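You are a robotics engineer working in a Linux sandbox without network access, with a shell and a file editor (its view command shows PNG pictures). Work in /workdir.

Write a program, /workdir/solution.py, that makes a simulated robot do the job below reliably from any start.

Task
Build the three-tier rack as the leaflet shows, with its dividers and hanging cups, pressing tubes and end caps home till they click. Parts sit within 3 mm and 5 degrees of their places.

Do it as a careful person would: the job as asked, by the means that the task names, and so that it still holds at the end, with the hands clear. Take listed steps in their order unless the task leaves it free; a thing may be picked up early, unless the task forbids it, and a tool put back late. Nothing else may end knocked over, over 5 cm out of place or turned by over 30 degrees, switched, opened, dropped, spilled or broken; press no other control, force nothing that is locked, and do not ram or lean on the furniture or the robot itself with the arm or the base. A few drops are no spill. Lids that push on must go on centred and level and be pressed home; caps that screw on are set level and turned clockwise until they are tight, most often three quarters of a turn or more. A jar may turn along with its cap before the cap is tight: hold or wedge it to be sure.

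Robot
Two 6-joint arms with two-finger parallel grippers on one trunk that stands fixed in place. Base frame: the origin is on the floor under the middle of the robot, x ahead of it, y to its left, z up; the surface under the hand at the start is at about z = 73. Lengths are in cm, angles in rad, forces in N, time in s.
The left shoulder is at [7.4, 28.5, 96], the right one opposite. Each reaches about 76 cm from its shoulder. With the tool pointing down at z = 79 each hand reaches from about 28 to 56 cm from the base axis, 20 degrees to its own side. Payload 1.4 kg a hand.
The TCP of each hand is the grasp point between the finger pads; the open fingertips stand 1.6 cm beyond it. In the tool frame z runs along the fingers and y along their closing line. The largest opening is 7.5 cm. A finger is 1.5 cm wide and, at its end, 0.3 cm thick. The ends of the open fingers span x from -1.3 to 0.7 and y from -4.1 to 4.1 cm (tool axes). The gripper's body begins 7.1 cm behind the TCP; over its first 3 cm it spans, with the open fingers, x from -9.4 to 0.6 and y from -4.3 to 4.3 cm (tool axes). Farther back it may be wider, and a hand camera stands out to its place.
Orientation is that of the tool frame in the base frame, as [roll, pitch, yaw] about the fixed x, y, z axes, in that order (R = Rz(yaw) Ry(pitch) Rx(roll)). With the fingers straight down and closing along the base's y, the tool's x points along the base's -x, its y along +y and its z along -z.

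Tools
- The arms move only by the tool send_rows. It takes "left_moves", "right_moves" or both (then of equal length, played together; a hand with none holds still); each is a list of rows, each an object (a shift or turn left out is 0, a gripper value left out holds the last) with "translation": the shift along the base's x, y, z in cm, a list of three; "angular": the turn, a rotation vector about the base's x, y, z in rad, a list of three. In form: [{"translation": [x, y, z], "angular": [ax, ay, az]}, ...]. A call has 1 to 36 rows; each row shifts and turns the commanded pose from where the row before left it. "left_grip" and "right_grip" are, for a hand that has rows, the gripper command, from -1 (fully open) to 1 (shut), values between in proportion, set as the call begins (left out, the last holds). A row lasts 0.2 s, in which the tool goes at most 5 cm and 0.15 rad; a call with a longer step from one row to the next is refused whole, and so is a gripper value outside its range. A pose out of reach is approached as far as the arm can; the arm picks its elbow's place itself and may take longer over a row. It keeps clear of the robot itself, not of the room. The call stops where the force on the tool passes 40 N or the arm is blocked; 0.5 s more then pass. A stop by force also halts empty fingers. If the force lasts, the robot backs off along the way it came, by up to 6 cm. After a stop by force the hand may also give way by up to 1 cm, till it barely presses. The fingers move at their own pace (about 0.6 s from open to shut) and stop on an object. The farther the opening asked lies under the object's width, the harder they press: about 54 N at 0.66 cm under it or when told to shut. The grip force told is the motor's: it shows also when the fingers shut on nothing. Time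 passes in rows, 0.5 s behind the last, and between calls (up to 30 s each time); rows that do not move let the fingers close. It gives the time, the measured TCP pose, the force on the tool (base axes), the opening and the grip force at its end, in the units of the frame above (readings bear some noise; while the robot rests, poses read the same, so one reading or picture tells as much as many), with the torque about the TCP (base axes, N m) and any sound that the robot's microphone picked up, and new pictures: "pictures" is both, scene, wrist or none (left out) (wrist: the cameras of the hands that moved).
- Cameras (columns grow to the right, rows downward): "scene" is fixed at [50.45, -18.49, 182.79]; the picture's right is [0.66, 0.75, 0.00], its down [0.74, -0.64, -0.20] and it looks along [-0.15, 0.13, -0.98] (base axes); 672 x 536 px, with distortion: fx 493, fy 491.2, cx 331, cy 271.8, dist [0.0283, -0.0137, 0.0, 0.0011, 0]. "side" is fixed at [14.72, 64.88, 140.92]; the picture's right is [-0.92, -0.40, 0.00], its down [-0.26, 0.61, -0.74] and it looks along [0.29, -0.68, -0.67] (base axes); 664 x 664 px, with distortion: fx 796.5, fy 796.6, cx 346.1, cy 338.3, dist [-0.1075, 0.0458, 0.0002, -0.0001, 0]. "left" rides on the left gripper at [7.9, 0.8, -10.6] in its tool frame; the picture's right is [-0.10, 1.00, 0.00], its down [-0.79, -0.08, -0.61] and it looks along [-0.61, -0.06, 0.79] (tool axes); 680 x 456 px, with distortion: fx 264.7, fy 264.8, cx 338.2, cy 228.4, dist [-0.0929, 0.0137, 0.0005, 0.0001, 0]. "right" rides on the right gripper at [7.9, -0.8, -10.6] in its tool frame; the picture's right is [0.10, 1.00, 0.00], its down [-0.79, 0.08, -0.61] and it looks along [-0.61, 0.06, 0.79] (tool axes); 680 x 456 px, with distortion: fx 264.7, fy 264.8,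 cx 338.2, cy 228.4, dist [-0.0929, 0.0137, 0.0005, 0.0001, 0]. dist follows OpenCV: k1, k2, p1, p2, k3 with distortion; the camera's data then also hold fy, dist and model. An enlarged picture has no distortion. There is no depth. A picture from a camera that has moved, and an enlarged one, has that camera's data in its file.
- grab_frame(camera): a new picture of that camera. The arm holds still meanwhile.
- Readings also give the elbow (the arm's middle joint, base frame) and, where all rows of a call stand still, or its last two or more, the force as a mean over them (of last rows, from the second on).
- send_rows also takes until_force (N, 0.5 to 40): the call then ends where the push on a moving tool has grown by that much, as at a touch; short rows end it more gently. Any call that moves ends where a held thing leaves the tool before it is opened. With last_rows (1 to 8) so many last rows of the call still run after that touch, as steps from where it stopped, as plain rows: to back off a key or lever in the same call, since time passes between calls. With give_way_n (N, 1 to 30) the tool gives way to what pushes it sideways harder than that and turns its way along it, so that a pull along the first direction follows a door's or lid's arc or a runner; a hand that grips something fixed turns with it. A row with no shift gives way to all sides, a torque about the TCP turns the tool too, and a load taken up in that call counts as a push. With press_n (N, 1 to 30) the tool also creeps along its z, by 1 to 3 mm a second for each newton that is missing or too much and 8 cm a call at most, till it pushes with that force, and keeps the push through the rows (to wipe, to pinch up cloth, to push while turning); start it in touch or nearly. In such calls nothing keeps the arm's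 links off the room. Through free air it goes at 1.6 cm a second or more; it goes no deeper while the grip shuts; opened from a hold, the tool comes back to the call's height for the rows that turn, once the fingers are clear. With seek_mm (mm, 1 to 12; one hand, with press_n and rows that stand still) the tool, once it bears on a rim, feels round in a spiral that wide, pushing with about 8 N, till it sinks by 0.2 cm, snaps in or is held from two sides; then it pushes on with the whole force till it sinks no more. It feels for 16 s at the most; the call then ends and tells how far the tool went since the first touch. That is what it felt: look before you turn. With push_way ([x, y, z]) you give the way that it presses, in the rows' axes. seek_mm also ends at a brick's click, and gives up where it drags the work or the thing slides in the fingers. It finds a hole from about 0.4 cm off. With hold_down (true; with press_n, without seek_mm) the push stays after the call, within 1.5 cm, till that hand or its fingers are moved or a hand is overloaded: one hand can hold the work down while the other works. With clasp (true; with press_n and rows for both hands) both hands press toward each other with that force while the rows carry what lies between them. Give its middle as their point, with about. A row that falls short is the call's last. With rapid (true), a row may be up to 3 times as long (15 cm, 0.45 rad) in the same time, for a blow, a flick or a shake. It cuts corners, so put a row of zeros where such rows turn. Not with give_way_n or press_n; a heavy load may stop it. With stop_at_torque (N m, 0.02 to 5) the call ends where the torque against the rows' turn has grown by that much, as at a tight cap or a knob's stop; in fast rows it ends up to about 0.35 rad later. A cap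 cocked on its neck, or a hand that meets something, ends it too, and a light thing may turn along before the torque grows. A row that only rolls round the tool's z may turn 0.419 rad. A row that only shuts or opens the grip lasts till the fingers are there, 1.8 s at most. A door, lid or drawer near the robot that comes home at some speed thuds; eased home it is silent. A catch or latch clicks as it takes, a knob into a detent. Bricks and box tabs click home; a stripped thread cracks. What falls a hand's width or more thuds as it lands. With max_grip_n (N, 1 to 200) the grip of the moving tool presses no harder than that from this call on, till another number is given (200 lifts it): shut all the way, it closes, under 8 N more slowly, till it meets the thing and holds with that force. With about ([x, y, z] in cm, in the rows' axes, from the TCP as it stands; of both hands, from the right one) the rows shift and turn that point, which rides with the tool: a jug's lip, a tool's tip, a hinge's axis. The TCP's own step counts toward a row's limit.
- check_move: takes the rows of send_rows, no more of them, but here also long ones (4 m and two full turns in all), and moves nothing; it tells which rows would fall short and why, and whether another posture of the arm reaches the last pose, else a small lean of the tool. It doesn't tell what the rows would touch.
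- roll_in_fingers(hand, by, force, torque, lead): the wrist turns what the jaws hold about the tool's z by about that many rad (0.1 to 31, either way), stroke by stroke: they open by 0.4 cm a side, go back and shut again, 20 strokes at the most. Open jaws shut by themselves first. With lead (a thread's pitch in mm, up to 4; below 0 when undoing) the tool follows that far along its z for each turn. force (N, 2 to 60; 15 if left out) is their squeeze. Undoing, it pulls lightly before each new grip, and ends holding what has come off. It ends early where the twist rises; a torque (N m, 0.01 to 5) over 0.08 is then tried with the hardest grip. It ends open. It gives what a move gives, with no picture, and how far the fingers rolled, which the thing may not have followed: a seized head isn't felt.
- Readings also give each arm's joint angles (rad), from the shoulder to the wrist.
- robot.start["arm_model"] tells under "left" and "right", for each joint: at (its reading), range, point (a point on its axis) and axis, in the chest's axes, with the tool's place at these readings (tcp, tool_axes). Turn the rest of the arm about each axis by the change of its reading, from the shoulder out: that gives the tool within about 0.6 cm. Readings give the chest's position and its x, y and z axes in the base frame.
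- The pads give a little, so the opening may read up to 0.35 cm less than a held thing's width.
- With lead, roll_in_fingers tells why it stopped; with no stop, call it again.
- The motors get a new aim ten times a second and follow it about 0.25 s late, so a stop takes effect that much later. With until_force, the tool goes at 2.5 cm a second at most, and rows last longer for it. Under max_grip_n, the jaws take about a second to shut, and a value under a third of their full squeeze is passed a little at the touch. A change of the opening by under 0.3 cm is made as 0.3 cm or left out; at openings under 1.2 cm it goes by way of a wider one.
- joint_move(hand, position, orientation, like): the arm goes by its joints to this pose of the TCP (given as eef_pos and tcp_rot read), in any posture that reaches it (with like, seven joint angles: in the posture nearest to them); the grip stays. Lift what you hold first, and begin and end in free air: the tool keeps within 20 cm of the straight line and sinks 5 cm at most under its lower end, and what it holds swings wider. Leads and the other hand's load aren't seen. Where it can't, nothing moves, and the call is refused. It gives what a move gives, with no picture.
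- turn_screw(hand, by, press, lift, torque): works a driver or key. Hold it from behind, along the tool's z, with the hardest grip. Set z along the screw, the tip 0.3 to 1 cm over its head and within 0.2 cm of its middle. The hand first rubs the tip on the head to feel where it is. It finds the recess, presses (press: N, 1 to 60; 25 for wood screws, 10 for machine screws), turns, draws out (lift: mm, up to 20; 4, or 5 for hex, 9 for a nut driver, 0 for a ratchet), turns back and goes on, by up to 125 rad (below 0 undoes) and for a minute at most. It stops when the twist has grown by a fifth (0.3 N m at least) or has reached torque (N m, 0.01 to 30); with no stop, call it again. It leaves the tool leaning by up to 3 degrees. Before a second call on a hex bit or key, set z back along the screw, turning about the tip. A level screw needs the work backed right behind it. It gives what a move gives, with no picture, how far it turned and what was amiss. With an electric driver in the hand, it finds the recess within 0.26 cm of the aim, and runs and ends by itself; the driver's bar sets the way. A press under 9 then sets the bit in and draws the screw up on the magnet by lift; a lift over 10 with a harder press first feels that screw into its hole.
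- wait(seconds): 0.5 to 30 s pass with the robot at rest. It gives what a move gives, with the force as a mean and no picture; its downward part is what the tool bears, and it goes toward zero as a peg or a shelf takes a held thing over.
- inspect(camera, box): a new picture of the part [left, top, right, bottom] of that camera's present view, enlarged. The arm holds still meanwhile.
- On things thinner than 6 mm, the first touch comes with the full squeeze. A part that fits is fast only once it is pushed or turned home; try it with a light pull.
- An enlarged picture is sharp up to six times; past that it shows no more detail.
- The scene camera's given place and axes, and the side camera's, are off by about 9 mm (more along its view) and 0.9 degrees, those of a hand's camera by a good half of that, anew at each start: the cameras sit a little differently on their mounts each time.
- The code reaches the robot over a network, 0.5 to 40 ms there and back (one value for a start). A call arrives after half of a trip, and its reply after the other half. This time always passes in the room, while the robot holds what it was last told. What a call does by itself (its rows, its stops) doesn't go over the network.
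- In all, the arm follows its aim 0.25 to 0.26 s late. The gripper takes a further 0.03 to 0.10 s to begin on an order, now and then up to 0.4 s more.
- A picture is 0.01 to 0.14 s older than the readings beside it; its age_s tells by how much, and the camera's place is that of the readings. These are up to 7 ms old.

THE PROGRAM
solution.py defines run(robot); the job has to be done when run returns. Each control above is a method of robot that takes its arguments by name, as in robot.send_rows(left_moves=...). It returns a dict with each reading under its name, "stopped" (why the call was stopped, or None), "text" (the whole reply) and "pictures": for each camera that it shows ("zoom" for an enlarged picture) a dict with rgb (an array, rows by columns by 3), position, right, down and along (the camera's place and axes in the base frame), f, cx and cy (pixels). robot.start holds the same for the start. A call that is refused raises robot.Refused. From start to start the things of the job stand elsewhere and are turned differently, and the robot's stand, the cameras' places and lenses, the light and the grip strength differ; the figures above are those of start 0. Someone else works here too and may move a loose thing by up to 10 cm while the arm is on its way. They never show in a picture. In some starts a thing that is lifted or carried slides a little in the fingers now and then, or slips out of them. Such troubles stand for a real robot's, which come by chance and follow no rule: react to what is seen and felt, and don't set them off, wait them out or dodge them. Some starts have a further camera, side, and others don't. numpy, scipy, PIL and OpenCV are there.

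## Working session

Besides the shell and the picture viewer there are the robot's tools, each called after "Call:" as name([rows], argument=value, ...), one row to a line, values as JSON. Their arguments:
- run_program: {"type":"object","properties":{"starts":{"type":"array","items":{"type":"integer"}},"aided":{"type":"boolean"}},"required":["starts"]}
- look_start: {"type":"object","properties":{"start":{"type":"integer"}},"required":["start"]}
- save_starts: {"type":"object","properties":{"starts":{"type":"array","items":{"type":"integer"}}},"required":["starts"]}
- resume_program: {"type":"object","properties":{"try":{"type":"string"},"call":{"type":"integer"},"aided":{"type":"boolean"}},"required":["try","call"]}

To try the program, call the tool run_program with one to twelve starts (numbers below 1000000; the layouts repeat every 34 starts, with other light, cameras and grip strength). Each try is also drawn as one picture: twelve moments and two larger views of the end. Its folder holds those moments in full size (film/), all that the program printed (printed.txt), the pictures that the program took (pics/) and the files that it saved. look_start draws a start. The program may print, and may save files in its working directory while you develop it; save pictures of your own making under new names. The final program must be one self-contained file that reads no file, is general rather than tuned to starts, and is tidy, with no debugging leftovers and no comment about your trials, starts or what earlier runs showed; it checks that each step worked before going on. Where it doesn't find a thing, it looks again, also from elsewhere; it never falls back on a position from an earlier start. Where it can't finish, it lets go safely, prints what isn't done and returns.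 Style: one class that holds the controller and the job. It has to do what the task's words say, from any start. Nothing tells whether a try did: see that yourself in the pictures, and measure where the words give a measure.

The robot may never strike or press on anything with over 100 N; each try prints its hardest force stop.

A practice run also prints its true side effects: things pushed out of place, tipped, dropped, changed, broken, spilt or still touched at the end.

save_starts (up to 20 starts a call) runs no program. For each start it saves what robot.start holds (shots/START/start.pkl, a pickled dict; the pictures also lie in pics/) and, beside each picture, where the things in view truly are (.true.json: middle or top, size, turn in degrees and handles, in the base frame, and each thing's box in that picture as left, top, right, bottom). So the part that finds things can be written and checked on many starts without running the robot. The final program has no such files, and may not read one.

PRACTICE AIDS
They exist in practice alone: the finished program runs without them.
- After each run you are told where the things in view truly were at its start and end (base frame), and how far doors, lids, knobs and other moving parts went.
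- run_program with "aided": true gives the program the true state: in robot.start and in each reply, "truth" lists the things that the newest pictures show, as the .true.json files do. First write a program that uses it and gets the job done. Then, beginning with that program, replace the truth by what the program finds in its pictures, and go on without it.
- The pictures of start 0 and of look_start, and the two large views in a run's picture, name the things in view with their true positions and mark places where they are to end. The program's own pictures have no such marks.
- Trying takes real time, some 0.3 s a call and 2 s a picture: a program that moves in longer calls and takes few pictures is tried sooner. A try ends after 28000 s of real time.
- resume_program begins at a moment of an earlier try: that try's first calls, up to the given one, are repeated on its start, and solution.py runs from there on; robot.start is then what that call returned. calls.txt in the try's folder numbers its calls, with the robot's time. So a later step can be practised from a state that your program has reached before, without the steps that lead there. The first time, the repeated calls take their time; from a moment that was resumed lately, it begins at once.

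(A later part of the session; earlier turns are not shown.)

```bash
cd /workdir && cat dev/src/g_job.py
```

```text
    # ------------------------------------------------------------ choosing grasps and views

    def effort(self, arm, tools, openings, obstacles):
        """How awkward each tool pose is to come to and to leave; infinite where it can't be done."""
        poses = np.stack([tools, tools @ pose((0, 0, -BACK)), shifted(tools, BACK * UP)])
        q = inverse(arm, poses.reshape(-1, 4, 4)).reshape(3, -1, 6)
        worst = strain(arm, q).max(0)
        cost = np.where((worst < 1) & (abs(q - q[0]).max((0, 2)) < 1), 2 * worst, np.inf)
        points, opening = hand_skin(arm.side)
        for angles in q[:2]:
            good = np.flatnonzero(cost < np.inf)
            for i in np.array_split(good, len(good) // 200 + 1) if len(good) else ():
                hand = points + opening * openings[i, None, None]
                room = self.room(arm, angles[i], hand, obstacles, 0.07)
                cost[i] += np.where(room > 0, np.exp(-room.clip(0) / 0.5), np.inf)
        return cost

    def options(self, arm, part, poses, holds, extra=()):
        """For each pose of a part and each grasp, the least effort of an arm and the tool pose for it."""
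        tools = np.array(poses)[:, None] @ part.turns[:, None, None] @ holds.tools
        openings = np.broadcast_to(holds.openings, tools.shape[:3]).ravel()
        obstacles = self.obstacles(arm, part, other=False) + list(extra)
        cost = self.effort(arm, tools.reshape(-1, 4, 4), openings, obstacles).reshape(tools.shape[:3])
        best = cost.argmin(0), *np.indices(cost.shape[1:])
        return cost[best], tools[best]

    def holds(self, arm, part):
        """The grasps that an arm has or can get on a part, with their effort and their present tool poses."""
        if part.parent is arm:
            return Record(tools=inv(part.local)[None], widths=[arm.width], openings=[arm.opening], costs=np.zeros(1),
                          starts=[self.where(arm)])
        (cost,), (starts,) = self.options(arm, part, [self.where(part)], part.grasps)
        cost += part.grasps.costs + self.variety * self.rng.random(len(cost))
        fields = dict(vars(part.grasps), costs=cost, starts=starts)
        return Record(**{name: values[cost < np.inf] for name, values in fields.items()})

    def moves(self, part, goals):
        """For each goal, the best way of taking a part there with one grasp."""
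        best = [Record(cost=np.inf)] * len(goals)
        for arm in [part.parent] if part.parent.bias is not None else self.arms:
            holds = self.holds(arm, part)
            if len(holds.costs) == 0:
                continue
            costs, tools = self.options(arm, part, goals, holds)
            for k, cost in enumerate(costs + holds.costs):
                i = cost.argmin()
                if cost[i] < best[k].cost:
                    best[k] = Record(cost=cost[i], arm=arm, part=part, tool=holds.tools[i], width=holds.widths[i],
                                     opening=holds.openings[i], start=inv(self.where(part)) @ holds.starts[i],
                                     goal=tools[k, i] @ inv(holds.tools[i]))
        return best

    def taking(self, part, extra):
        """The least effort of taking a part where it is, with some more obstacles."""
        return min((self.options(arm, part, [self.where(part)], part.grasps, extra)[0] + part.grasps.costs).min()
                   for arm in self.arms)

    def onward(self, part, spots, goal, extra=()):
        """The effort of taking a part from each spot to the goal; high if that needs a further stop."""
        best = np.full(len(spots), np.inf)
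        for arm in self.arms:
            taking = self.options(arm, part, spots, part.grasps, extra)[0] + part.grasps.costs
            placing = self.options(arm, part, [goal], part.grasps, extra)[0]
            best = np.minimum(best, (taking + np.minimum(placing, 10)).min(1))
        return best

    def stopover(self, part, goal=None, extra=()):
        """A move to a free spot on the mat from which the part can go on to the goal."""
        count = 4000 // len(part.turns)
        places = self.rng.uniform(-1, 1, (2000, 3)) * (*MAT, np.pi)
        spots = np.array([pose((x, y, 0), yaw * UP) for x, y, yaw in places]) @ part.rest
        spots = spots[(abs(carried(spots, part.shape.box)[..., :2]) < np.subtract(MAT, 1)).all((1, 2))]
        spots = self.where(self.table) @ spots
        others = [(self.where(p), p.shape) for p in self.parts if p is not part] + list(extra)
        room = clearance(carried(spots, part.skin[::3]), others, 4).min(1)
        keep = np.flatnonzero(room > np.clip(room.max() - 1, 1, 2.6))[:count // 5]
        moves = self.moves(part, spots[keep]) if len(keep) else []
        costs = np.array([move.cost for move in moves]) + (4 - room[keep]) / 2
        best = [i for i in np.argsort(costs)[:count // 20 + 20] if costs[i] < np.inf]
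        costs = costs[best]
        if best and goal is not None:
            costs += self.onward(part, spots[keep[best]], goal, extra)
        if not (costs < np.inf).any():
            if self.variety > 0.8 and part.parent is self.table:
                self.lose(part)
            raise RuntimeError(f"no grasp takes the {part.name} to its place")
        return moves[best[costs.argmin()]]

    def watch(self, arm, points, busy=()):
        """Takes a hand's camera to where it sees the points, clear of the busy shapes."""
        middle, count = points.mean(0), 1200
        bearing = np.arctan2(*(middle - arm.points[0])[1::-1])
        tools = np.array([downward(yaw, tilt) @ pose(turn=(lean, 0, 0)) for yaw, tilt, lean in
                          self.rng.uniform((bearing - 1.5, -0.3, -0.3), (bearing + 1.5, 1.5, 0.3), (count, 3))])
        sight = self.rng.uniform(20, 32, (count, 1)) * (tools[:, :3, :3] @ unit(np.array([-0.35, 0, 1])))
        tools[:, :3, 3] = middle - sight - tools[:, :3, :3] @ arm.mount[:3, 3]
        tools = np.r_[[self.where(arm)], tools]
        q, obstacles = inverse(arm, tools), self.obstacles(arm) + list(busy)
        good = np.flatnonzero(strain(arm, q) < 0.7)[:150]
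        good = good[self.room(arm, q[good], self.bulk(arm), obstacles) > 2.9]
        things = self.obstacles(self.other(arm), other=False) + self.robot_shapes(self.other(arm))
        across = unit(np.cross(middle - self.where(self.other(arm).eye)[:3, 3], UP))
        scores = []
        for i in good:
            back = inv(tools[i] @ arm.eye.local)
            X = apply(back, points)
            seen = (abs(project(arm.eye.view, X) / arm.eye.view.size - 0.5) < 0.45).all(1) & (X[:, 2] > 5)
            own = tools[i], hand_shape(OPEN, arm.side)
            seen &= ~hidden(X, [(back @ T, body.solids[:8]) for T, body in [own]]
                            + [(back @ T, body.solids) for T, body in things])
            scores.append(seen.mean() + 0.4 * abs(across @ unit(middle - inv(back)[:3, 3]))
                          - norm(X.mean(0)) / 100 + (0.1 - self.variety) * (i == 0))
        return any(i == 0 or self.drive(arm, q[i]) for i in good[np.argsort(scores)[::-1][:3]])

    # ------------------------------------------------------------ handling

    def pick(self, move):
        """Takes the part of a move, unless it is held already."""
        arm, part = move.arm, move.part
        if arm.load is part:
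            return
        arm.opening = move.opening
        self.grip(arm, arm.opening)
        self.travel(arm, self.where(part) @ move.start @ pose((0, 0, -BACK)))
        shown = [p for p in self.parts if p is part.parent] + [part]
        for back in (2.5, 0):
            self.loosen(part, (0.1, 0.1, 0.02, 0.003, 0.003, 0.01))
            seen = self.look(arm.eye, *shown)
            if not seen[-1] and back:
                self.lose(part if seen[0] else self.root(part))
                raise RuntimeError(f"the {part.name} is not where it was")
            T = self.where(part) @ move.start @ pose((0, 0, -back))
            if not back:
                self.trim(arm)
            miss = self.glide(arm, T)
        if norm(miss) > 0.7:
            raise RuntimeError(f"the fingers do not get to the {part.name}")
        self.settle(arm, T, np.eye(3), 0.25, 2)
        miss = (inv(self.where(arm)) @ T)[:3, 3] * (1, 0, 1)
        self.grip(arm, 0)
        if not max(move.width - 0.4, 0.08) < arm.width < move.width + 0.3:
            raise RuntimeError(f"the fingers missed the {part.name}")
        self.put(part, arm, shifted(inv(move.tool), miss), GRIPPED)
        arm.load, arm.hold = part, arm.width
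        self.withdraw(arm)
        self.look(arm.eye, part)

    def release(self, arm, base):
        part, arm.load = arm.load, None
        self.attach(part, base)
        self.loosen(part, (0.1, 0.1, 0.1, 0.02, 0.02, 0.02))
        self.withdraw(arm)

    def shift(self, move):
        """Takes a part to another spot on the mat."""
        self.pick(move)
        arm, part = move.arm, move.part
        self.travel(arm, shifted(move.goal @ inv(part.local), 3 * UP))
        self.look(arm.eye, part)
        self.glide(arm, shifted(move.goal @ inv(part.local), UP))
        self.trim(arm)
        self.glide(arm, shifted(move.goal @ inv(part.local), -0.15 * UP), pace=0.3)
        self.release(arm, self.table)
        self.put(part, self.table, inv(self.where(self.table)) @ move.goal, 2 * np.array(RESTING))
        if not self.look(arm.eye, part)[0]:
            self.lose(part)
            raise RuntimeError(f"the {part.name} is not where it was put")

    def fetch(self, name, goal):
        """The best move of such a part to the goal, after turning it on the mat if need be."""
        parts = [arm.load for arm in self.arms if arm.load] or self.named(name)
        parts.sort(key=lambda part: norm(self.where(part)[:2, 3] - goal[:2, 3]))
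        for _ in range(3 * bool(parts)):
            for part in parts:
                move, = self.moves(part, [goal])
                if move.cost < np.inf:
                    return move
            self.shift(self.stopover(parts[0], goal))
        raise RuntimeError(f"no grasp takes the {name} to its place" if parts else f"no {name} is to be found")

    def seated(self, arm, base, seat, way=np.eye(4)):
        """The tool pose at which the load is in its seat, or at a pose on its way there."""
        return self.where(base) @ seat @ way @ inv(arm.load.local)

    def approach(self, arm, base, seat):
        """Brings the load over its seat, and the other hand's camera to where it sees both."""
        part, other = arm.load, self.other(arm)
        self.travel(arm, shifted(self.seated(arm, base, seat, part.way[0]), 1.8 * UP))
        lowest = part.skin[part.skin[:, 2] < part.skin[:, 2].min() + 2.5]
        points = apply(self.where(base) @ seat @ part.way[0], lowest[self.rng.permutation(len(lowest))[:40]])
        tools = self.seated(arm, base, seat) @ raised(0, -BACK)
        self.grip(other, OPEN)
        self.watch(other, points, [body for q in inverse(arm, tools) for body in self.robot_shapes(arm, q)])

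    def line_up(self, arm, base, seat):
        """Looks at the load and its seat from two sides, and moves till the one is over the other."""
        part = arm.load
        mates = [p for p in self.parts if p is base or p.parent is base and p.name.endswith("tube")]
        self.loosen(self.base, (0.1, 0.1, 0, 0, 0, 0.01))
        for _ in range(4):
            seen = np.any([self.look(each.eye, *mates, part) for each in (arm, self.other(arm))], 0)
            if not seen[:-1].any():
                self.lose(self.base)
                raise RuntimeError("the rack is not where it was")
            if not seen[-1]:
                raise RuntimeError(f"the {part.name} does not show in the fingers")
            T = self.seated(arm, base, seat, part.way[0])
            if norm(gap(T, self.where(arm))[0] * (1, 1, 0.5)) < 0.25:
                return
            if self.glide(arm, T, pace=0.6)[2] > 0.9:
                raise RuntimeError(f"something is in the {part.name}'s way")
            self.trim(arm)

    def lead_in(self, arm, base, seat, aside):
        """Leads the load into its seat, aiming a little aside; tells whether it got past the rim."""
        part = arm.load
        axes = (self.where(base) @ seat)[:3, :part.tight]
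        way = [shifted(self.seated(arm, base, seat, step), axes @ aside[:part.tight]) for step in part.way]
        self.settle(arm, way[0], axes)
        for T in way[1:]:
            if self.glide(arm, T, pace=0.3)[2] > 0.7 and T is not way[-1]:
                return False
        if part.name == "cup":
            self.settle(arm, self.seated(arm, base, seat, part.way[-1]), axes)
        return True

    def press(self, arm, base, seat):
        """Pushes the load down, ever harder till it clicks; tells whether it is deep in its seat."""
        part, point, home = arm.load, (self.where(base) @ seat)[:3, 3], self.seated(arm, base, seat)
        down = unit(0.08 * unit((self.where(base)[:3, 3] - point) * (1, 1, 0)) * (part.force > 0) - UP)
        height = max(gap(home, self.where(arm))[0][2], 0)
        if height < 0.45 and part.name == "cup":
            return True
        arm.sag = np.zeros(6)
        for force in np.arange(3, part.force + 4, 2.5):
            self.push(arm, shifted(home, height * UP), point, force * down)
            height = max(gap(home, self.where(arm))[0][2], 0)
            if self.clicked or height > 0.8 and force > 5:
                break
        self.push(arm, shifted(home, height * UP), point, 0 * UP)
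        return height < 0.5

    def regrip(self, arm, base, seat):
        """Takes the load higher up while it stands in its seat, lest the fingers bear on the rim."""
        self.grip(arm, arm.opening)
        self.glide(arm, shifted(self.seated(arm, base, seat), 0.55 * UP))
        self.grip(arm, 0)
        self.put(arm.load, arm, inv(self.where(arm)) @ self.where(base) @ seat @ pose(0.15 * UP), GRIPPED)

    def go_home(self, arm, base, seat, aside):
        """One go at setting the load into its seat; tells whether it is home."""
        self.clicked = False
        try:
            deep = self.lead_in(arm, base, seat, aside) and self.press(arm, base, seat)
            if deep and arm.load.force and not self.clicked:
                self.note("REGRIP", arm.load.name)
                self.regrip(arm, base, seat)
                self.press(arm, base, seat)
        except RuntimeError:
            if not (arm.load.force and self.clicked):
                raise
        return self.clicked if arm.load.force else deep

    def insert(self, arm, base, seat):
        """Sets the load into its seat, in up to five goes that aim ever farther round it, and lets go."""
        part, turn = arm.load, self.rng.uniform(0, 2 * np.pi)
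        self.approach(arm, base, seat)
        for go in range(5):
            self.line_up(arm, base, seat)
            turn += 2.4
            if self.go_home(arm, base, seat, 0.12 * go ** 0.5 * np.array([np.cos(turn), np.sin(turn)])):
                part.done = part.force > 0
                return self.release(arm, base)
            self.note("AGAIN", part.name)
            self.glide(arm, self.seated(arm, base, seat, part.way[0]), pace=0.6)
            self.trim(arm)
            self.loosen(part, np.multiply(SLIPPED, 0.3))
        raise RuntimeError(f"the {part.name} does not go in")

    def shows_seated(self, eye, part):
        """Whether a picture shows a part where it is thought to be, and no better askew."""
        view = self.portrait(eye, [part.parent, part])
        if view is None or not self.refine(view, part.parent):
            return False
        fit, wide = self.fit(view, part), self.fit(view, part, part, ASKEW)
        if fit is None or fit.quality < 0.6 or wide and better(wide, fit) > 0.15:
            return False
        self.update(fit.H, fit.info, fit.pull, fit.floor)
        return True

    def check(self, part, seat, arm):
        """Makes sure by sight that a part sits in its seat; a cup may also have slid along its wall."""
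        self.put(part, part.parent, seat, (0.04, 0.04, 0.04, 0.01, 0.01, 0.005))
        self.cov[part.slot.start, part.slot.start] += 0.06 * (part.name == "cup")
        seen = False
        for again in range(3):
            if again:
                self.watch(self.arms[again - 1], apply(self.where(part), part.skin[::5]))
            seen |= any([self.shows_seated(each.eye, part) for each in (arm, self.other(arm))])
            self.note("seated", part.name, seen, *gap(seat, part.local))
            if seen and abs(twist(inv(seat) @ part.local)[0]) < 0.2 + self.variety / 15:
                return
        self.loosen(part, ASKEW)
        if not any([self.look(each.eye, part.parent, part)[1] for each in self.arms]):
            self.lose(part)
        raise RuntimeError(f"the {part.name} does not sit in its place")

    def install(self, name, base, seat):
        """Brings a part of that name into a seat of the base, unless one has clicked in there."""
        part = self.occupant(base, seat)
        if part and part.done:
            return part
        move = self.fetch(name, self.where(base) @ seat)
        arm, part, seat = move.arm, move.part, inv(self.where(base)) @ move.goal
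        self.pick(move)
        self.insert(arm, base, seat)
        if not part.done:
            self.check(part, seat, arm)
        part.done = True
        self.put(part, base, seat, SEATED)
        return part

    def recover(self):
        """Gets the hands clear, and looks for what is missing."""
        for arm in self.arms:
            if arm.load and arm.width < arm.hold / 2:
                self.lose(arm.load)
                arm.load = None
            if self.room(arm, (arm.q + arm.bias)[None], self.bulk(arm), self.obstacles(arm))[0] < 1.5:
                self.withdraw(arm)
        self.search_everywhere()
        if self.base in self.missing and self.base.done:
            raise RuntimeError("the rack is not to be found")

    def attempt(self, step, *args):
        """Runs a step; after trouble it recovers and tries again, with more and more variety."""
        for count in range(ATTEMPTS):
            self.variety = 2 * count / ATTEMPTS
            try:
                if count:
                    self.recover()
                return step(*args)
            except RuntimeError as error:
                self.note("TROUBLE", error)
                if count == ATTEMPTS - 1:
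                    raise error

    # ------------------------------------------------------------ the job

    def named(self, name):
        return [part for part in self.parts if part.name == name and not part.done]

    def choose_site(self):
        """Where on the mat's near side the rack stands free and both arms reach its top."""
        mat = self.where(self.table)
        sites = np.array([pose((max(mat[0, 3] - MAT[0] + 7.5, 34), y, mat[2, 3]), np.pi / 2 * UP)
                          for y in mat[1, 3] + np.arange(-30, 30)])
        others = [(self.where(part), part.shape) for part in self.parts if part.name not in ("cream tray", "cup")]
        room = clearance(carried(sites, self.base.skin[::3]), others, 5).min(1)
        return sites[(abs(sites[:, 1, 3] + 1) + 2 * np.exp(3 - room)).argmin()]

    def lay_base(self):
        """Sets the base on its site, after clearing away loose parts that the rack would hem in."""
        site = self.choose_site()
        rack = [fence(site, (-10.2, -5.5, 0), (10.2, 5.5, 3 * TRAY_HEIGHT + 17.5))]
        top = site @ pose((0, 0, 2 * TRAY_HEIGHT + 17.5))
        goals = {"cup": top @ HOOKS[0], "cap": top @ pose((*SOCKETS[-1], TRAY_HEIGHT))}
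        for arm in self.arms:
            if arm.load:
                self.shift(self.stopover(arm.load, extra=rack * (arm.load is not self.base)))
        for part in self.named("cup") + [cap for cap in self.named("cap") if cap.parent is self.table]:
            free, hemmed = (self.taking(part, extra) for extra in ([], rack))
            if clearance(apply(self.where(part), part.skin), rack).min() < 2.5 or hemmed > free + 0.3:
                self.shift(self.stopover(part, goals[part.name], rack))
        self.shift(self.fetch("cream tray", site))
        self.base.done = True

    def build(self):
        """The leaflet's steps in their order."""
        self.attempt(self.survey)
        self.attempt(self.lay_base)
        base = self.base
        for ribs, post, length, tray in (((-2.7, 2.7), "white tube", 10, "green tray"),
                                         ([0], "blue tube", 7.5, "pink tray"), ([0], "cap", 0, None)):
            for x in ribs:
                self.attempt(self.install, "divider", base, pose((x, 0, TRAY_FLOOR)))
            reach = self.arms[post != "white tube"].points[0]
            for x, y in sorted(SOCKETS, key=lambda s: -norm(apply(self.where(base), (*s, 0)) - reach)):
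                self.attempt(self.install, post, base, pose((x, y, TRAY_HEIGHT)))
            if tray:
                base = self.attempt(self.install, tray, base, pose((0, 0, TRAY_HEIGHT + length)))
        near = pose(turn=np.pi * UP * (self.where(base)[0, 1] > 0))
        for hook in HOOKS:
            self.attempt(self.install, "cup", base, near @ hook)

    def finish(self):
        """Lays down what a hand still holds, and takes both hands aside."""
        for arm in self.arms:
            with suppress(RuntimeError, self.robot.Refused):
                if arm.load:
                    self.shift(self.stopover(arm.load))
                self.park(arm)

    def run(self):
        try:
            self.build()
        except (RuntimeError, self.robot.Refused) as error:
            undone = ", ".join(part.name for part in self.nodes if not getattr(part, "done", True)
                               and not part.name.endswith("holder"))
            print(f"Stopped, as {error}. Not in place: {undone}.")
        self.finish()


def run(robot):
    RackBuilder(robot).run()
```

```bash
cd /workdir && cat dev/src/f_find.py dev/src/d_parts.py dev/src/c_arm.py
```

```text
    # ------------------------------------------------------------ finding things

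    def from_above(self, view, image, points):
        """An image's values at points of the base frame, and zero where they are out of view."""
        X = apply(inv(self.where(view.eye)), points)
        u = project(view, X)
        return sample(image, u) * ((u > 0) & (u < view.size) & (abs(X[..., :2]) < 1.5 * X[..., 2:])).all(-1)

    def find_mat(self):
        """Finds the grey mat on the wood, and fences off the leaflet behind it and the basket beside it."""
        view = self.picture(self.scene)
        wood = np.clip(tints(view) @ np.float32((2, -2, 0)), 0, 1)
        points = raster(45, 75, TABLE, 0.5) + (45, 0, 0)
        score, yaw = patches(-self.from_above(view, wood, points), 4 * np.array(MAT), np.arange(-14, 15, 2) * DEG, 4)
        best = np.unravel_index(score.argmax(), score.shape)
        self.put(self.table, None, pose(points[best], yaw[best] * UP), (20, 20, 0.2, 0, 0, 0.3))
        self.update(self.relative(self.table, self.scene)[1], np.diag((10, 10, 0, 0, 0, 1e4)), np.zeros(6), 0)
        self.fences = [fence(pose((MAT[0] + 0.5, 0, 0), (0, 30 * DEG, 0)), (0, -70, 0), (20, 70, 31)),
                       fence(np.eye(4), (-16, MAT[1] + 4, 0), (34, 90, 10))]

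    def overview(self, eye):
        """A whole picture, with the mat's grey in it and the pixels that known things take up."""
        view = self.picture(eye)
        view.taken = cv2.dilate(silhouette(view, self.blockers(eye)).astype(np.uint8), None) > 0
        points = apply(self.where(self.table), raster(*MAT, step=1))
        free = self.from_above(view, np.float32(~view.taken), points) > 0.5
        if free.sum() > 100:
            seen = sample(tints(view), project(view, apply(inv(self.where(eye)), points)))[free]
            eye.grey = np.median(seen[norm(seen[:, :2], axis=1) <= np.median(norm(seen[:, :2], axis=1))], 0)
        return view

    def sightings(self, view, part, rest):
        """The likeliest places for a part, from patches of its colour that nothing known explains."""
        taken = view.taken | silhouette(view, self.blockers(view.eye))
        box = apply(rest, part.shape.box)
        rim = -1.5 if "wood" in part.tint else 8
        points = raster(*np.add(MAT, rim), box[:, 2].mean())
        points = apply(self.where(self.table), points[points[:, 0, 0] < MAT[0]])
        seen = self.from_above(view, likeness(view, part.tint) * ~taken, points)
        sides = np.ptp(box, axis=0)[:2] / 0.4
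        score = patches(seen, sides, np.arange(0, 180, 10) * DEG, 4)[0]
        peaks = (score > 0.12) & (score == cv2.dilate(score, np.ones((int(2 * sides.min()),) * 2)))
        return points[peaks][np.argsort(-score[peaks])[:6]]

    def cover(self, view, part, T):
        """How many more pixels of its colour than of others a part covers at pose T, and out of how many."""
        odds = likeness(view, part.tint)[silhouette(view, [(T, part.shape.solids)])]
        return (2 * odds - 1).sum(), max(len(odds), 1)

    def locate(self, part, root, rest, eye, spot):
        """Looks for a part near a spot, turned any way; root is what stands on the mat and carries it."""
        radius = norm(np.ptp(part.shape.box, axis=0)) / 2
        view = self.picture(eye, spot + corners([-radius - 1.5] * 2 + [-2], [radius + 1.5] * 2 + [2]))
        if view is None:
            return False
        back, mat, last = inv(self.where(eye)), self.where(self.table), root.local
        offsets = radius * raster(0.4, 0.4, step=0.05).reshape(-1, 3)
        shrink = int(np.clip(0.035 * radius * view.f[0] / apply(back, spot)[2], 2, 8))
        guesses = []
        for yaw in np.arange(-90, 90 if len(part.turns) == 2 else 270, 10) * DEG + np.arctan2(*last[1::-1, 0]):
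            T = mat @ pose(turn=yaw * UP) @ rest
            T = shifted(T, (spot - apply(T, part.shape.centre)) * (1, 1, 0))
            line = outline(view, back @ T, part.shape.edges, T[2, :3], [(back @ T, part.shape.solids)])
            if len(line.points) > 25:
                pick = slice(None, None, len(line.points) // 150 + 1)
                points = apply(back, apply(T, line.points[pick]) + offsets[:, None])
                scores = edge_score(view, shrink, points, line, pick)
                guesses.append((scores.max(), yaw, shifted(T, offsets[scores.argmax()])))
        fits, yaws, carry = [], [], self.relative(root, part)[0]
        for _, yaw, T in sorted(guesses, key=lambda guess: -guess[0]):
            if len(yaws) < 4 and all(np.cos(yaw - other) < 0.95 for other in yaws):
                yaws.append(yaw)
                self.put(root, self.table, inv(mat) @ T @ carry, GUESSED)
                fit = self.fit(view, part)
                fits += [(fit, root.local, *self.cover(view, part, fit.T))] if fit else []
        root.local = last
        if not fits:
            return False
        most = max(area for *_, area in fits)
        fit, local, surplus, area = max(fits, key=lambda entry: entry[0].quality + entry[2] / most)
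        self.note("locate", part.name, spot, fit.quality, float(surplus / area), np.array([f[0].quality + f[2] / most for f in fits]))
        middle = apply(mat @ local @ inv(carry), part.shape.centre[None])
        room, = clearance(middle, [(self.where(other), other.shape) for other in self.parts])
        if fit.quality < 0.5 or surplus < -0.2 * area or room < 0.1:
            return False
        self.put(root, self.table, local, GUESSED)
        self.update(fit.H, fit.info, fit.pull, fit.floor)
        return True

    def unpack(self, holder, eye):
        """Finds which kind of part a holder carries, and in which of its places; tells whether it has any."""
        slots = np.array([slot for slot in holder.slots if not self.occupant(holder, slot)])
        wanted = {name: [part for part in self.missing if part.name == name] for name in holder.carries}
        if len(slots) == 0 or not any(wanted.values()):
            return False
        view = self.picture(eye, apply(self.where(holder), corners((-6, -10, 0), (6, 10, 13))))
        scores = {name: np.zeros(len(slots)) for name in wanted}
        for (name, parts), (k, slot) in product(wanted.items(), enumerate(slots)):
            if parts and view:
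                self.put(parts[0], holder, slot, IN_HOLDER)
                fit = self.fit(view, parts[0])
                scores[name][k] = fit.quality + np.divide(*self.cover(view, parts[0], fit.T)) / 2 if fit else 0
        self.note("unpack", scores)
        name = max(scores, key=lambda name: np.clip(scores[name] - 0.35, 0, None).sum())
        for part, slot in zip(wanted[name], slots[scores[name] > 0.35]):
            self.put(part, holder, slot, IN_HOLDER)
            self.found(part)
            holder.carries = [name]
        return len(self.family(holder)) > 1

    def occupant(self, base, seat):
        """The part that is known to be in a seat of the base, if any."""
        parts = [part for part in self.parts if part.parent is base and norm(gap(seat, part.local)[0]) < 1]
        return parts[0] if parts else None

    def family(self, root):
        """A part and all that it carries."""
        return [root] + [member for part in self.parts if part.parent is root for member in self.family(part)]

    def root(self, part):
        """What stands on the mat and carries a part."""
        return part if part.parent is self.table else self.root(part.parent)

    def found(self, part):
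        self.missing.remove(part)
        self.parts += [part] + part.cargo

    def lose(self, part):
        """Counts a part as missing, along with what it carries."""
        self.attach(part, self.table)
        part.cargo = self.family(part)[1:]
        self.parts = [other for other in self.parts if other not in [part] + part.cargo]
        self.missing.append(part)

    def search(self, eye):
        """Looks for all missing parts with one camera; a stack of trays shows by its top one."""
        view = self.overview(eye)
        for holder in self.named("holder") + self.named("divider holder"):
            if any(part.name in holder.carries for part in self.missing) and self.look(eye, holder)[0]:
                self.unpack(holder, eye)
        for name in self.kit:
            for root in [part for part in self.missing if part.name == name]:
                part = ([root] + [other for other in root.cargo if other.name.endswith("tray")])[-1]
                rest = root.rest @ self.relative(part, root)[0]
                for spot in self.sightings(view, part, rest):
                    if self.locate(part, root, rest, eye, spot):
                        self.found(root)
                        if root.cargo or not name.endswith("holder") or self.unpack(root, eye):
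                            break
                        self.lose(root)
                else:
                    break

    def search_everywhere(self):
        """Looks for the missing parts from above, and then with the hands' cameras."""
        if self.missing:
            for arm in self.arms:
                self.park(arm)
            self.search(self.scene)
        for y, x in product((-32, -12, 32, 12), (6, -6)):
            arm = self.arms[y < 0]
            if self.missing and arm.load is None:
                self.grip(arm, OPEN)
                if self.watch(arm, apply(self.where(self.table), raster(9, 11, 1, 3).reshape(-1, 3) + (x, y, 0))):
                    self.search(arm.eye)

    def survey(self):
        """Finds the mat and the parts, and how each hand's camera sits, from views of the trays."""
        seen = [self.see_fingers(arm) for arm in self.arms]
        for arm in self.arms[::-1]:
            self.park(arm)
        self.find_mat()
        self.search(self.scene)
        for arm, known in zip(self.arms, seen):
            trays = [part for part in self.parts if part.name.endswith("tray")]
            for tray in sorted(trays, key=lambda tray: -arm.side * self.where(tray)[1, 3])[:2]:
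                self.watch(arm, apply(self.where(tray), tray.skin[::20]))
                known = known or self.see_fingers(arm)
                self.look(arm.eye, tray, margin=4)
            self.park(arm)
        self.search_everywhere()


# ---------------------------------------------------------------- the kit

HOOKS = [pose((x, 7.2, TRAY_HEIGHT - 4.62), np.pi * UP) for x in (-4, 4)]


def grasps(places, yaws, tilts, width, deep=0.3, cost=0.0, turn=(0, 0, 0), play=2.0):
    """(tool pose, width, opening, cost) for each place, which lies deep beyond the TCP."""
    return [(pose(place, np.multiply(turn, DEG)) @ downward(yaw * DEG, tilt * DEG) @ pose((0, 0, -deep)),
             width, width + play, cost + ((tilt - 15) / 60) ** 2)
            for place, yaw, tilt in product(places, yaws, tilts)]


def kind(body, turns, holds, way, force, rest=np.eye(4), ribs=(), tight=2):
    """A kind of part.

    turns are the poses in which it looks the same, and holds its grasps. It
    goes into its seat through the poses of way, and clicks at less than force
    if that is not zero. On that way it needs a fine aim along its first tight
    axes. By itself it lies on the mat as rest has it.
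    """
    points, opening = hand_skin(1)
    own = [(np.eye(4), body), *ribs]
    holds = [hold for hold in holds
             if clearance(apply(hold[0], points + opening * (hold[1] + 1.2)), own).min() > 0.3]
    tools, widths, openings, costs = map(np.array, zip(*holds))
    return dict(shape=body, skin=skin(body.points, 1.0), turns=np.array(turns), way=way, force=force,
                rest=rest, tight=tight, grasps=Record(tools=tools, widths=widths, openings=openings, costs=costs))


def spins(count):
    return [pose(turn=UP * 2 * np.pi * k / count) for k in range(count)]


def raised(*heights):
    return [pose(height * UP) for height in heights]


def on_side(radius, middle):
    return pose((-middle, 0, radius), (0, np.pi / 2, 0))


def tray_kind(ribs, between):
    """It is taken by an end wall, or by a long wall between the dividers' ribs."""
    tilts = range(-20, 51, 10)
    holds = grasps([(7.875, 0, 2.7)], (90, -90), tilts, 0.25)
    for x, (sign, yaw) in product(between, ((1, 0), (-1, 180))):
        holds += grasps([(sign * x, 5.375, 2.7)], [yaw], tilts, 0.25, cost=abs(x) / 10)
    ribs = [fence(pose((x, 5, 0)), (-0.55, -1, 0), (0.55, 0.3, 3.4)) for x in ribs]
    return kind(tray_shape(), spins(2), holds, raised(1.9, 0.2), 0, ribs=ribs)


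def tube_kind(length):
    holds = grasps([(0, 0, length - 2)], [0], range(-60, 91, 10), 1.6)
    holds += grasps([(0, 0, length - 2), (0, 0, length / 2)], [0], range(-90, 91, 10), 1.6, 1.05, 1.0)
    return kind(tube_shape(length), spins(24), holds, raised(2.1, 0.6), 22, on_side(0.8, length / 2))


def cap_kind():
    """It is taken by its head; lying in a tight spot, also with little play or by its two ends."""
    holds = []
    for tilt in range(-50, 91, 10):
        low = 0.6 * np.cos(tilt * DEG) + 0.6 * abs(np.sin(tilt * DEG))
        holds += grasps([(0, 0, 0.3 + low)], [0], [tilt], 2.1, 1.0)
        holds += grasps([(0, 0, 0.3 + low)], [0], [tilt], 2.1, 1.15, 1.5, play=0.9) if tilt > 20 else []
    for play, cost in (2, 1), (0.9, 2):
        holds += grasps([(0, 0, 0.3)], (0, 180), [0], 3.0, 1.15, cost, (90, 0, 0), play)
    return kind(cap_shape(), spins(24), holds, raised(1.8, 0.4), 22, on_side(1.05, 0.6))


def divider_kind():
    """It has little play, so one corner goes in first and feels for the wall."""
    holds = grasps([(0, 0, 3)], [90], range(-30, 61, 10), 0.4)
    holds += grasps([(0, -2.5, 3)], [90], range(20, 61, 10), 0.4, cost=0.5)
    way = [pose((0, -y, z), (tilt * DEG, 0, 0)) @ pose((0, 5.15, 0)) for y, z, tilt in
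           ((5.0, 3.8, 8), (5.0, 2.0, 8), (5.5, 2.0, 8), (5.5, 1.9, 0), (5.25, 0.2, 0))]
    return kind(slab_shape(0.2, 5.15, 4, 0.03), spins(2), holds, way, 0, on_side(0.2, 2), tight=1)


def cup_kind():
    tilts = range(-30, 61, 10)
    holds = grasps([(0, -0.3, 3.5)], (90, -90), tilts, 5.0)
    for sign in (1, -1):
        holds += grasps([(-0.6 * sign, -1.575, 4.0)], [90 - 90 * sign], tilts, 0.25, cost=0.5)
        holds += grasps([(x, -0.35 * sign, 4.0) for x in (2.385, -2.385)], [90 * sign], tilts, 0.25, 0.9, 1.0)
    way = [pose(place) for place in ((0, -1.2, 2.3), (0, 0.25, 2.3), (0, 0.25, 0.7), (0, -0.05, 0.2))]
    return kind(cup_shape(), spins(1), holds, way, 0, tight=1)


def holder_kind(a, height, floor, turn, carries):
    """Its edges leave out what its four parts may hide."""
    body, places = slab_shape(a, 9.2, height), np.array([-6.9, -2.3, 2.3, 6.9])
    body.edges = body.edges[abs(body.edges[:, 1, None] - places).min(1) > 1]
    return dict(shape=body, turns=spins(2), rest=np.eye(4), carries=carries,
                slots=np.array([pose((0, y, floor), turn * UP) for y in places]))


def kit():
    """Each kind of part with its number and its tint, in the order in which to look for them."""
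    return {"green tray": (1, "green", tray_kind([0], (2.8, -3.6))), "pink tray": (1, "pink", tray_kind([0], (2.8, -3.6))),
            "cream tray": (1, "cream white", tray_kind((-2.7, 2.7), [-0.5])), "cup": (2, "purple", cup_kind()),
            "holder": (3, "wood", holder_kind(2.2, 1.8, 1.8, 0, ["white tube", "blue tube", "cap"])),
            "divider holder": (1, "wood yellow", holder_kind(2.5, 1.6, 0.6, np.pi / 2, ["divider"])),
            "divider": (4, "yellow", divider_kind()), "blue tube": (4, "blue", tube_kind(7.5)),
            "white tube": (4, "cream white", tube_kind(10)), "cap": (4, "cream", cap_kind())}


# ---------------------------------------------------------------- arms

JOINTS = [0, 1, 3, 4, 5, 6]


def screw(point, axis):
    S = np.zeros((4, 4))
    S[:3] = np.c_[np.cross(np.eye(3), axis), np.cross(point, axis)]
    return S


def links(screws, q):
    """How far each of the six links has moved at joint angles q."""
    T, moved = np.eye(4), []
    for S, angle in zip(screws, np.moveaxis(q, -1, 0)):
        angle = angle[..., None, None]
        T = T @ (np.eye(4) + np.sin(angle) * S + (1 - np.cos(angle)) * S @ S)
        moved.append(T)
    return moved


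def arm_model(start, name):
    """The joints and the tool of an arm, with all joints at zero."""
    model, chest = start["arm_model"][name], np.array(start["chest position"])
    at, limits, points, axes = (np.array(model[k])[JOINTS] for k in ("at", "range", "point", "axis"))
    back = links(map(screw, points + chest, unit(axes)), -at)
    points = np.array([apply(T, p) for T, p in zip(back, points + chest)])
    axes = np.round([T[:3, :3] @ a for T, a in zip(back, axes)])
    home = back[-1] @ frame(model["tool_axes"], model["tcp"] + chest)
    home[:3, :3] = home[:3, :3].round()
    screws = list(map(screw, points, axes))
    points[4, 0] = points[5, 0]
    return Record(name=name, side=-axes[0, 2], limits=limits, points=points, home=home, screws=screws)


def forward(arm, q):
    return links(arm.screws, q)[-1] @ arm.home


def inverse(arm, T):
    """Joint angles for tool poses T; out of reach, the elbow comes out straight."""
    move, s = T @ inv(arm.home), arm.side
    wrist = move[..., :3, :3] @ arm.points[4] + move[..., :3, 3] - arm.points[0]
    yaw = np.arctan2(wrist[..., 1], wrist[..., 0])
    M = Rotation.from_rotvec(-yaw[..., None] * UP).as_matrix() @ move[..., :3, :3]
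    pitch = np.arctan2(-s * M[..., 0, 1], -s * M[..., 2, 1])
    shoulder, upper, fore, last = np.diff(arm.points[:5], axis=0) @ (1j, 0, 1)
    span = wrist[..., 2] + 1j * norm(wrist[..., :2], axis=-1) - shoulder - last * np.exp(1j * pitch)
    cosine = (abs(span) ** 2 - abs(upper) ** 2 - abs(fore) ** 2) / abs(2 * upper * fore)
    elbow = np.arccos(cosine.clip(-1, 1)) - np.angle(fore / upper)
    lean = np.angle(span / (upper + fore * np.exp(1j * elbow)))
    return np.stack([-s * yaw, lean, elbow, np.angle(np.exp(1j * (pitch - lean - elbow))),
                     np.arccos(M[..., 1, 1].clip(-1, 1)),
                     np.arctan2(-s * M[..., 1, 0], s * M[..., 1, 2])], -1)


def joint_rates(arm, q):
    """The tool's twist about the base's origin per unit of each joint angle."""
    S = [T @ S @ inv(T) for T, S in zip(links(arm.screws, q), arm.screws)]
    return np.array(S)[:, (0, 1, 2, 2, 0, 1), (3, 3, 3, 1, 2, 0)].T


def strain(arm, q):
    """Grows as joints near their limits or the elbow straightens; 1 or more is out of reach."""
    low, high = arm.limits.T + [(0, 0, 0.45, 0, 0.25, 0), (0, 0, 0, 0, -0.25, 0)]
    return np.clip(1.2 - np.minimum(q - low, high - q) / 0.35, 0, None).max(-1) ** 2


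def limb_shapes(arm):
    """Upper arm, forearm and wrist link, with all joints at zero."""
    ball = corners((-3.4, -4, -3.4), (3.4, 4, 3.4))
    shoulder, elbow, pitch, wrist = arm.points[1:5, None] + ball
    bodies = (shoulder, elbow), (elbow, pitch), (pitch, wrist - (5.5, 0, 0), wrist)
    return [shape([], np.vstack(body)) for body in bodies]


def clearance(points, obstacles, reach=3.0):
    """How far, up to reach, each point keeps off the (pose, shape) obstacles."""
    flat = points.reshape(-1, 3)
    x, y, z = flat.T.copy()
    room = np.full(len(flat), reach, float)
    for T, body in obstacles:
        box = apply(T, body.box)
        low, high = box.min(0) - reach, box.max(0) + reach
        i = np.flatnonzero((x > low[0]) & (x < high[0]) & (y > low[1]) & (y < high[1])
                           & (z > low[2]) & (z < high[2]))
        local = apply(inv(T), flat[i]).T
        for s in body.solids if len(i) else ():
            d = abs(local - s.centre[:, None]) - s.half[:, None]
            room[i] = np.minimum(room[i], norm(np.maximum(d, 0), axis=0) + np.minimum(d.max(0), 0))
    return room.reshape(points.shape[:-1])
```

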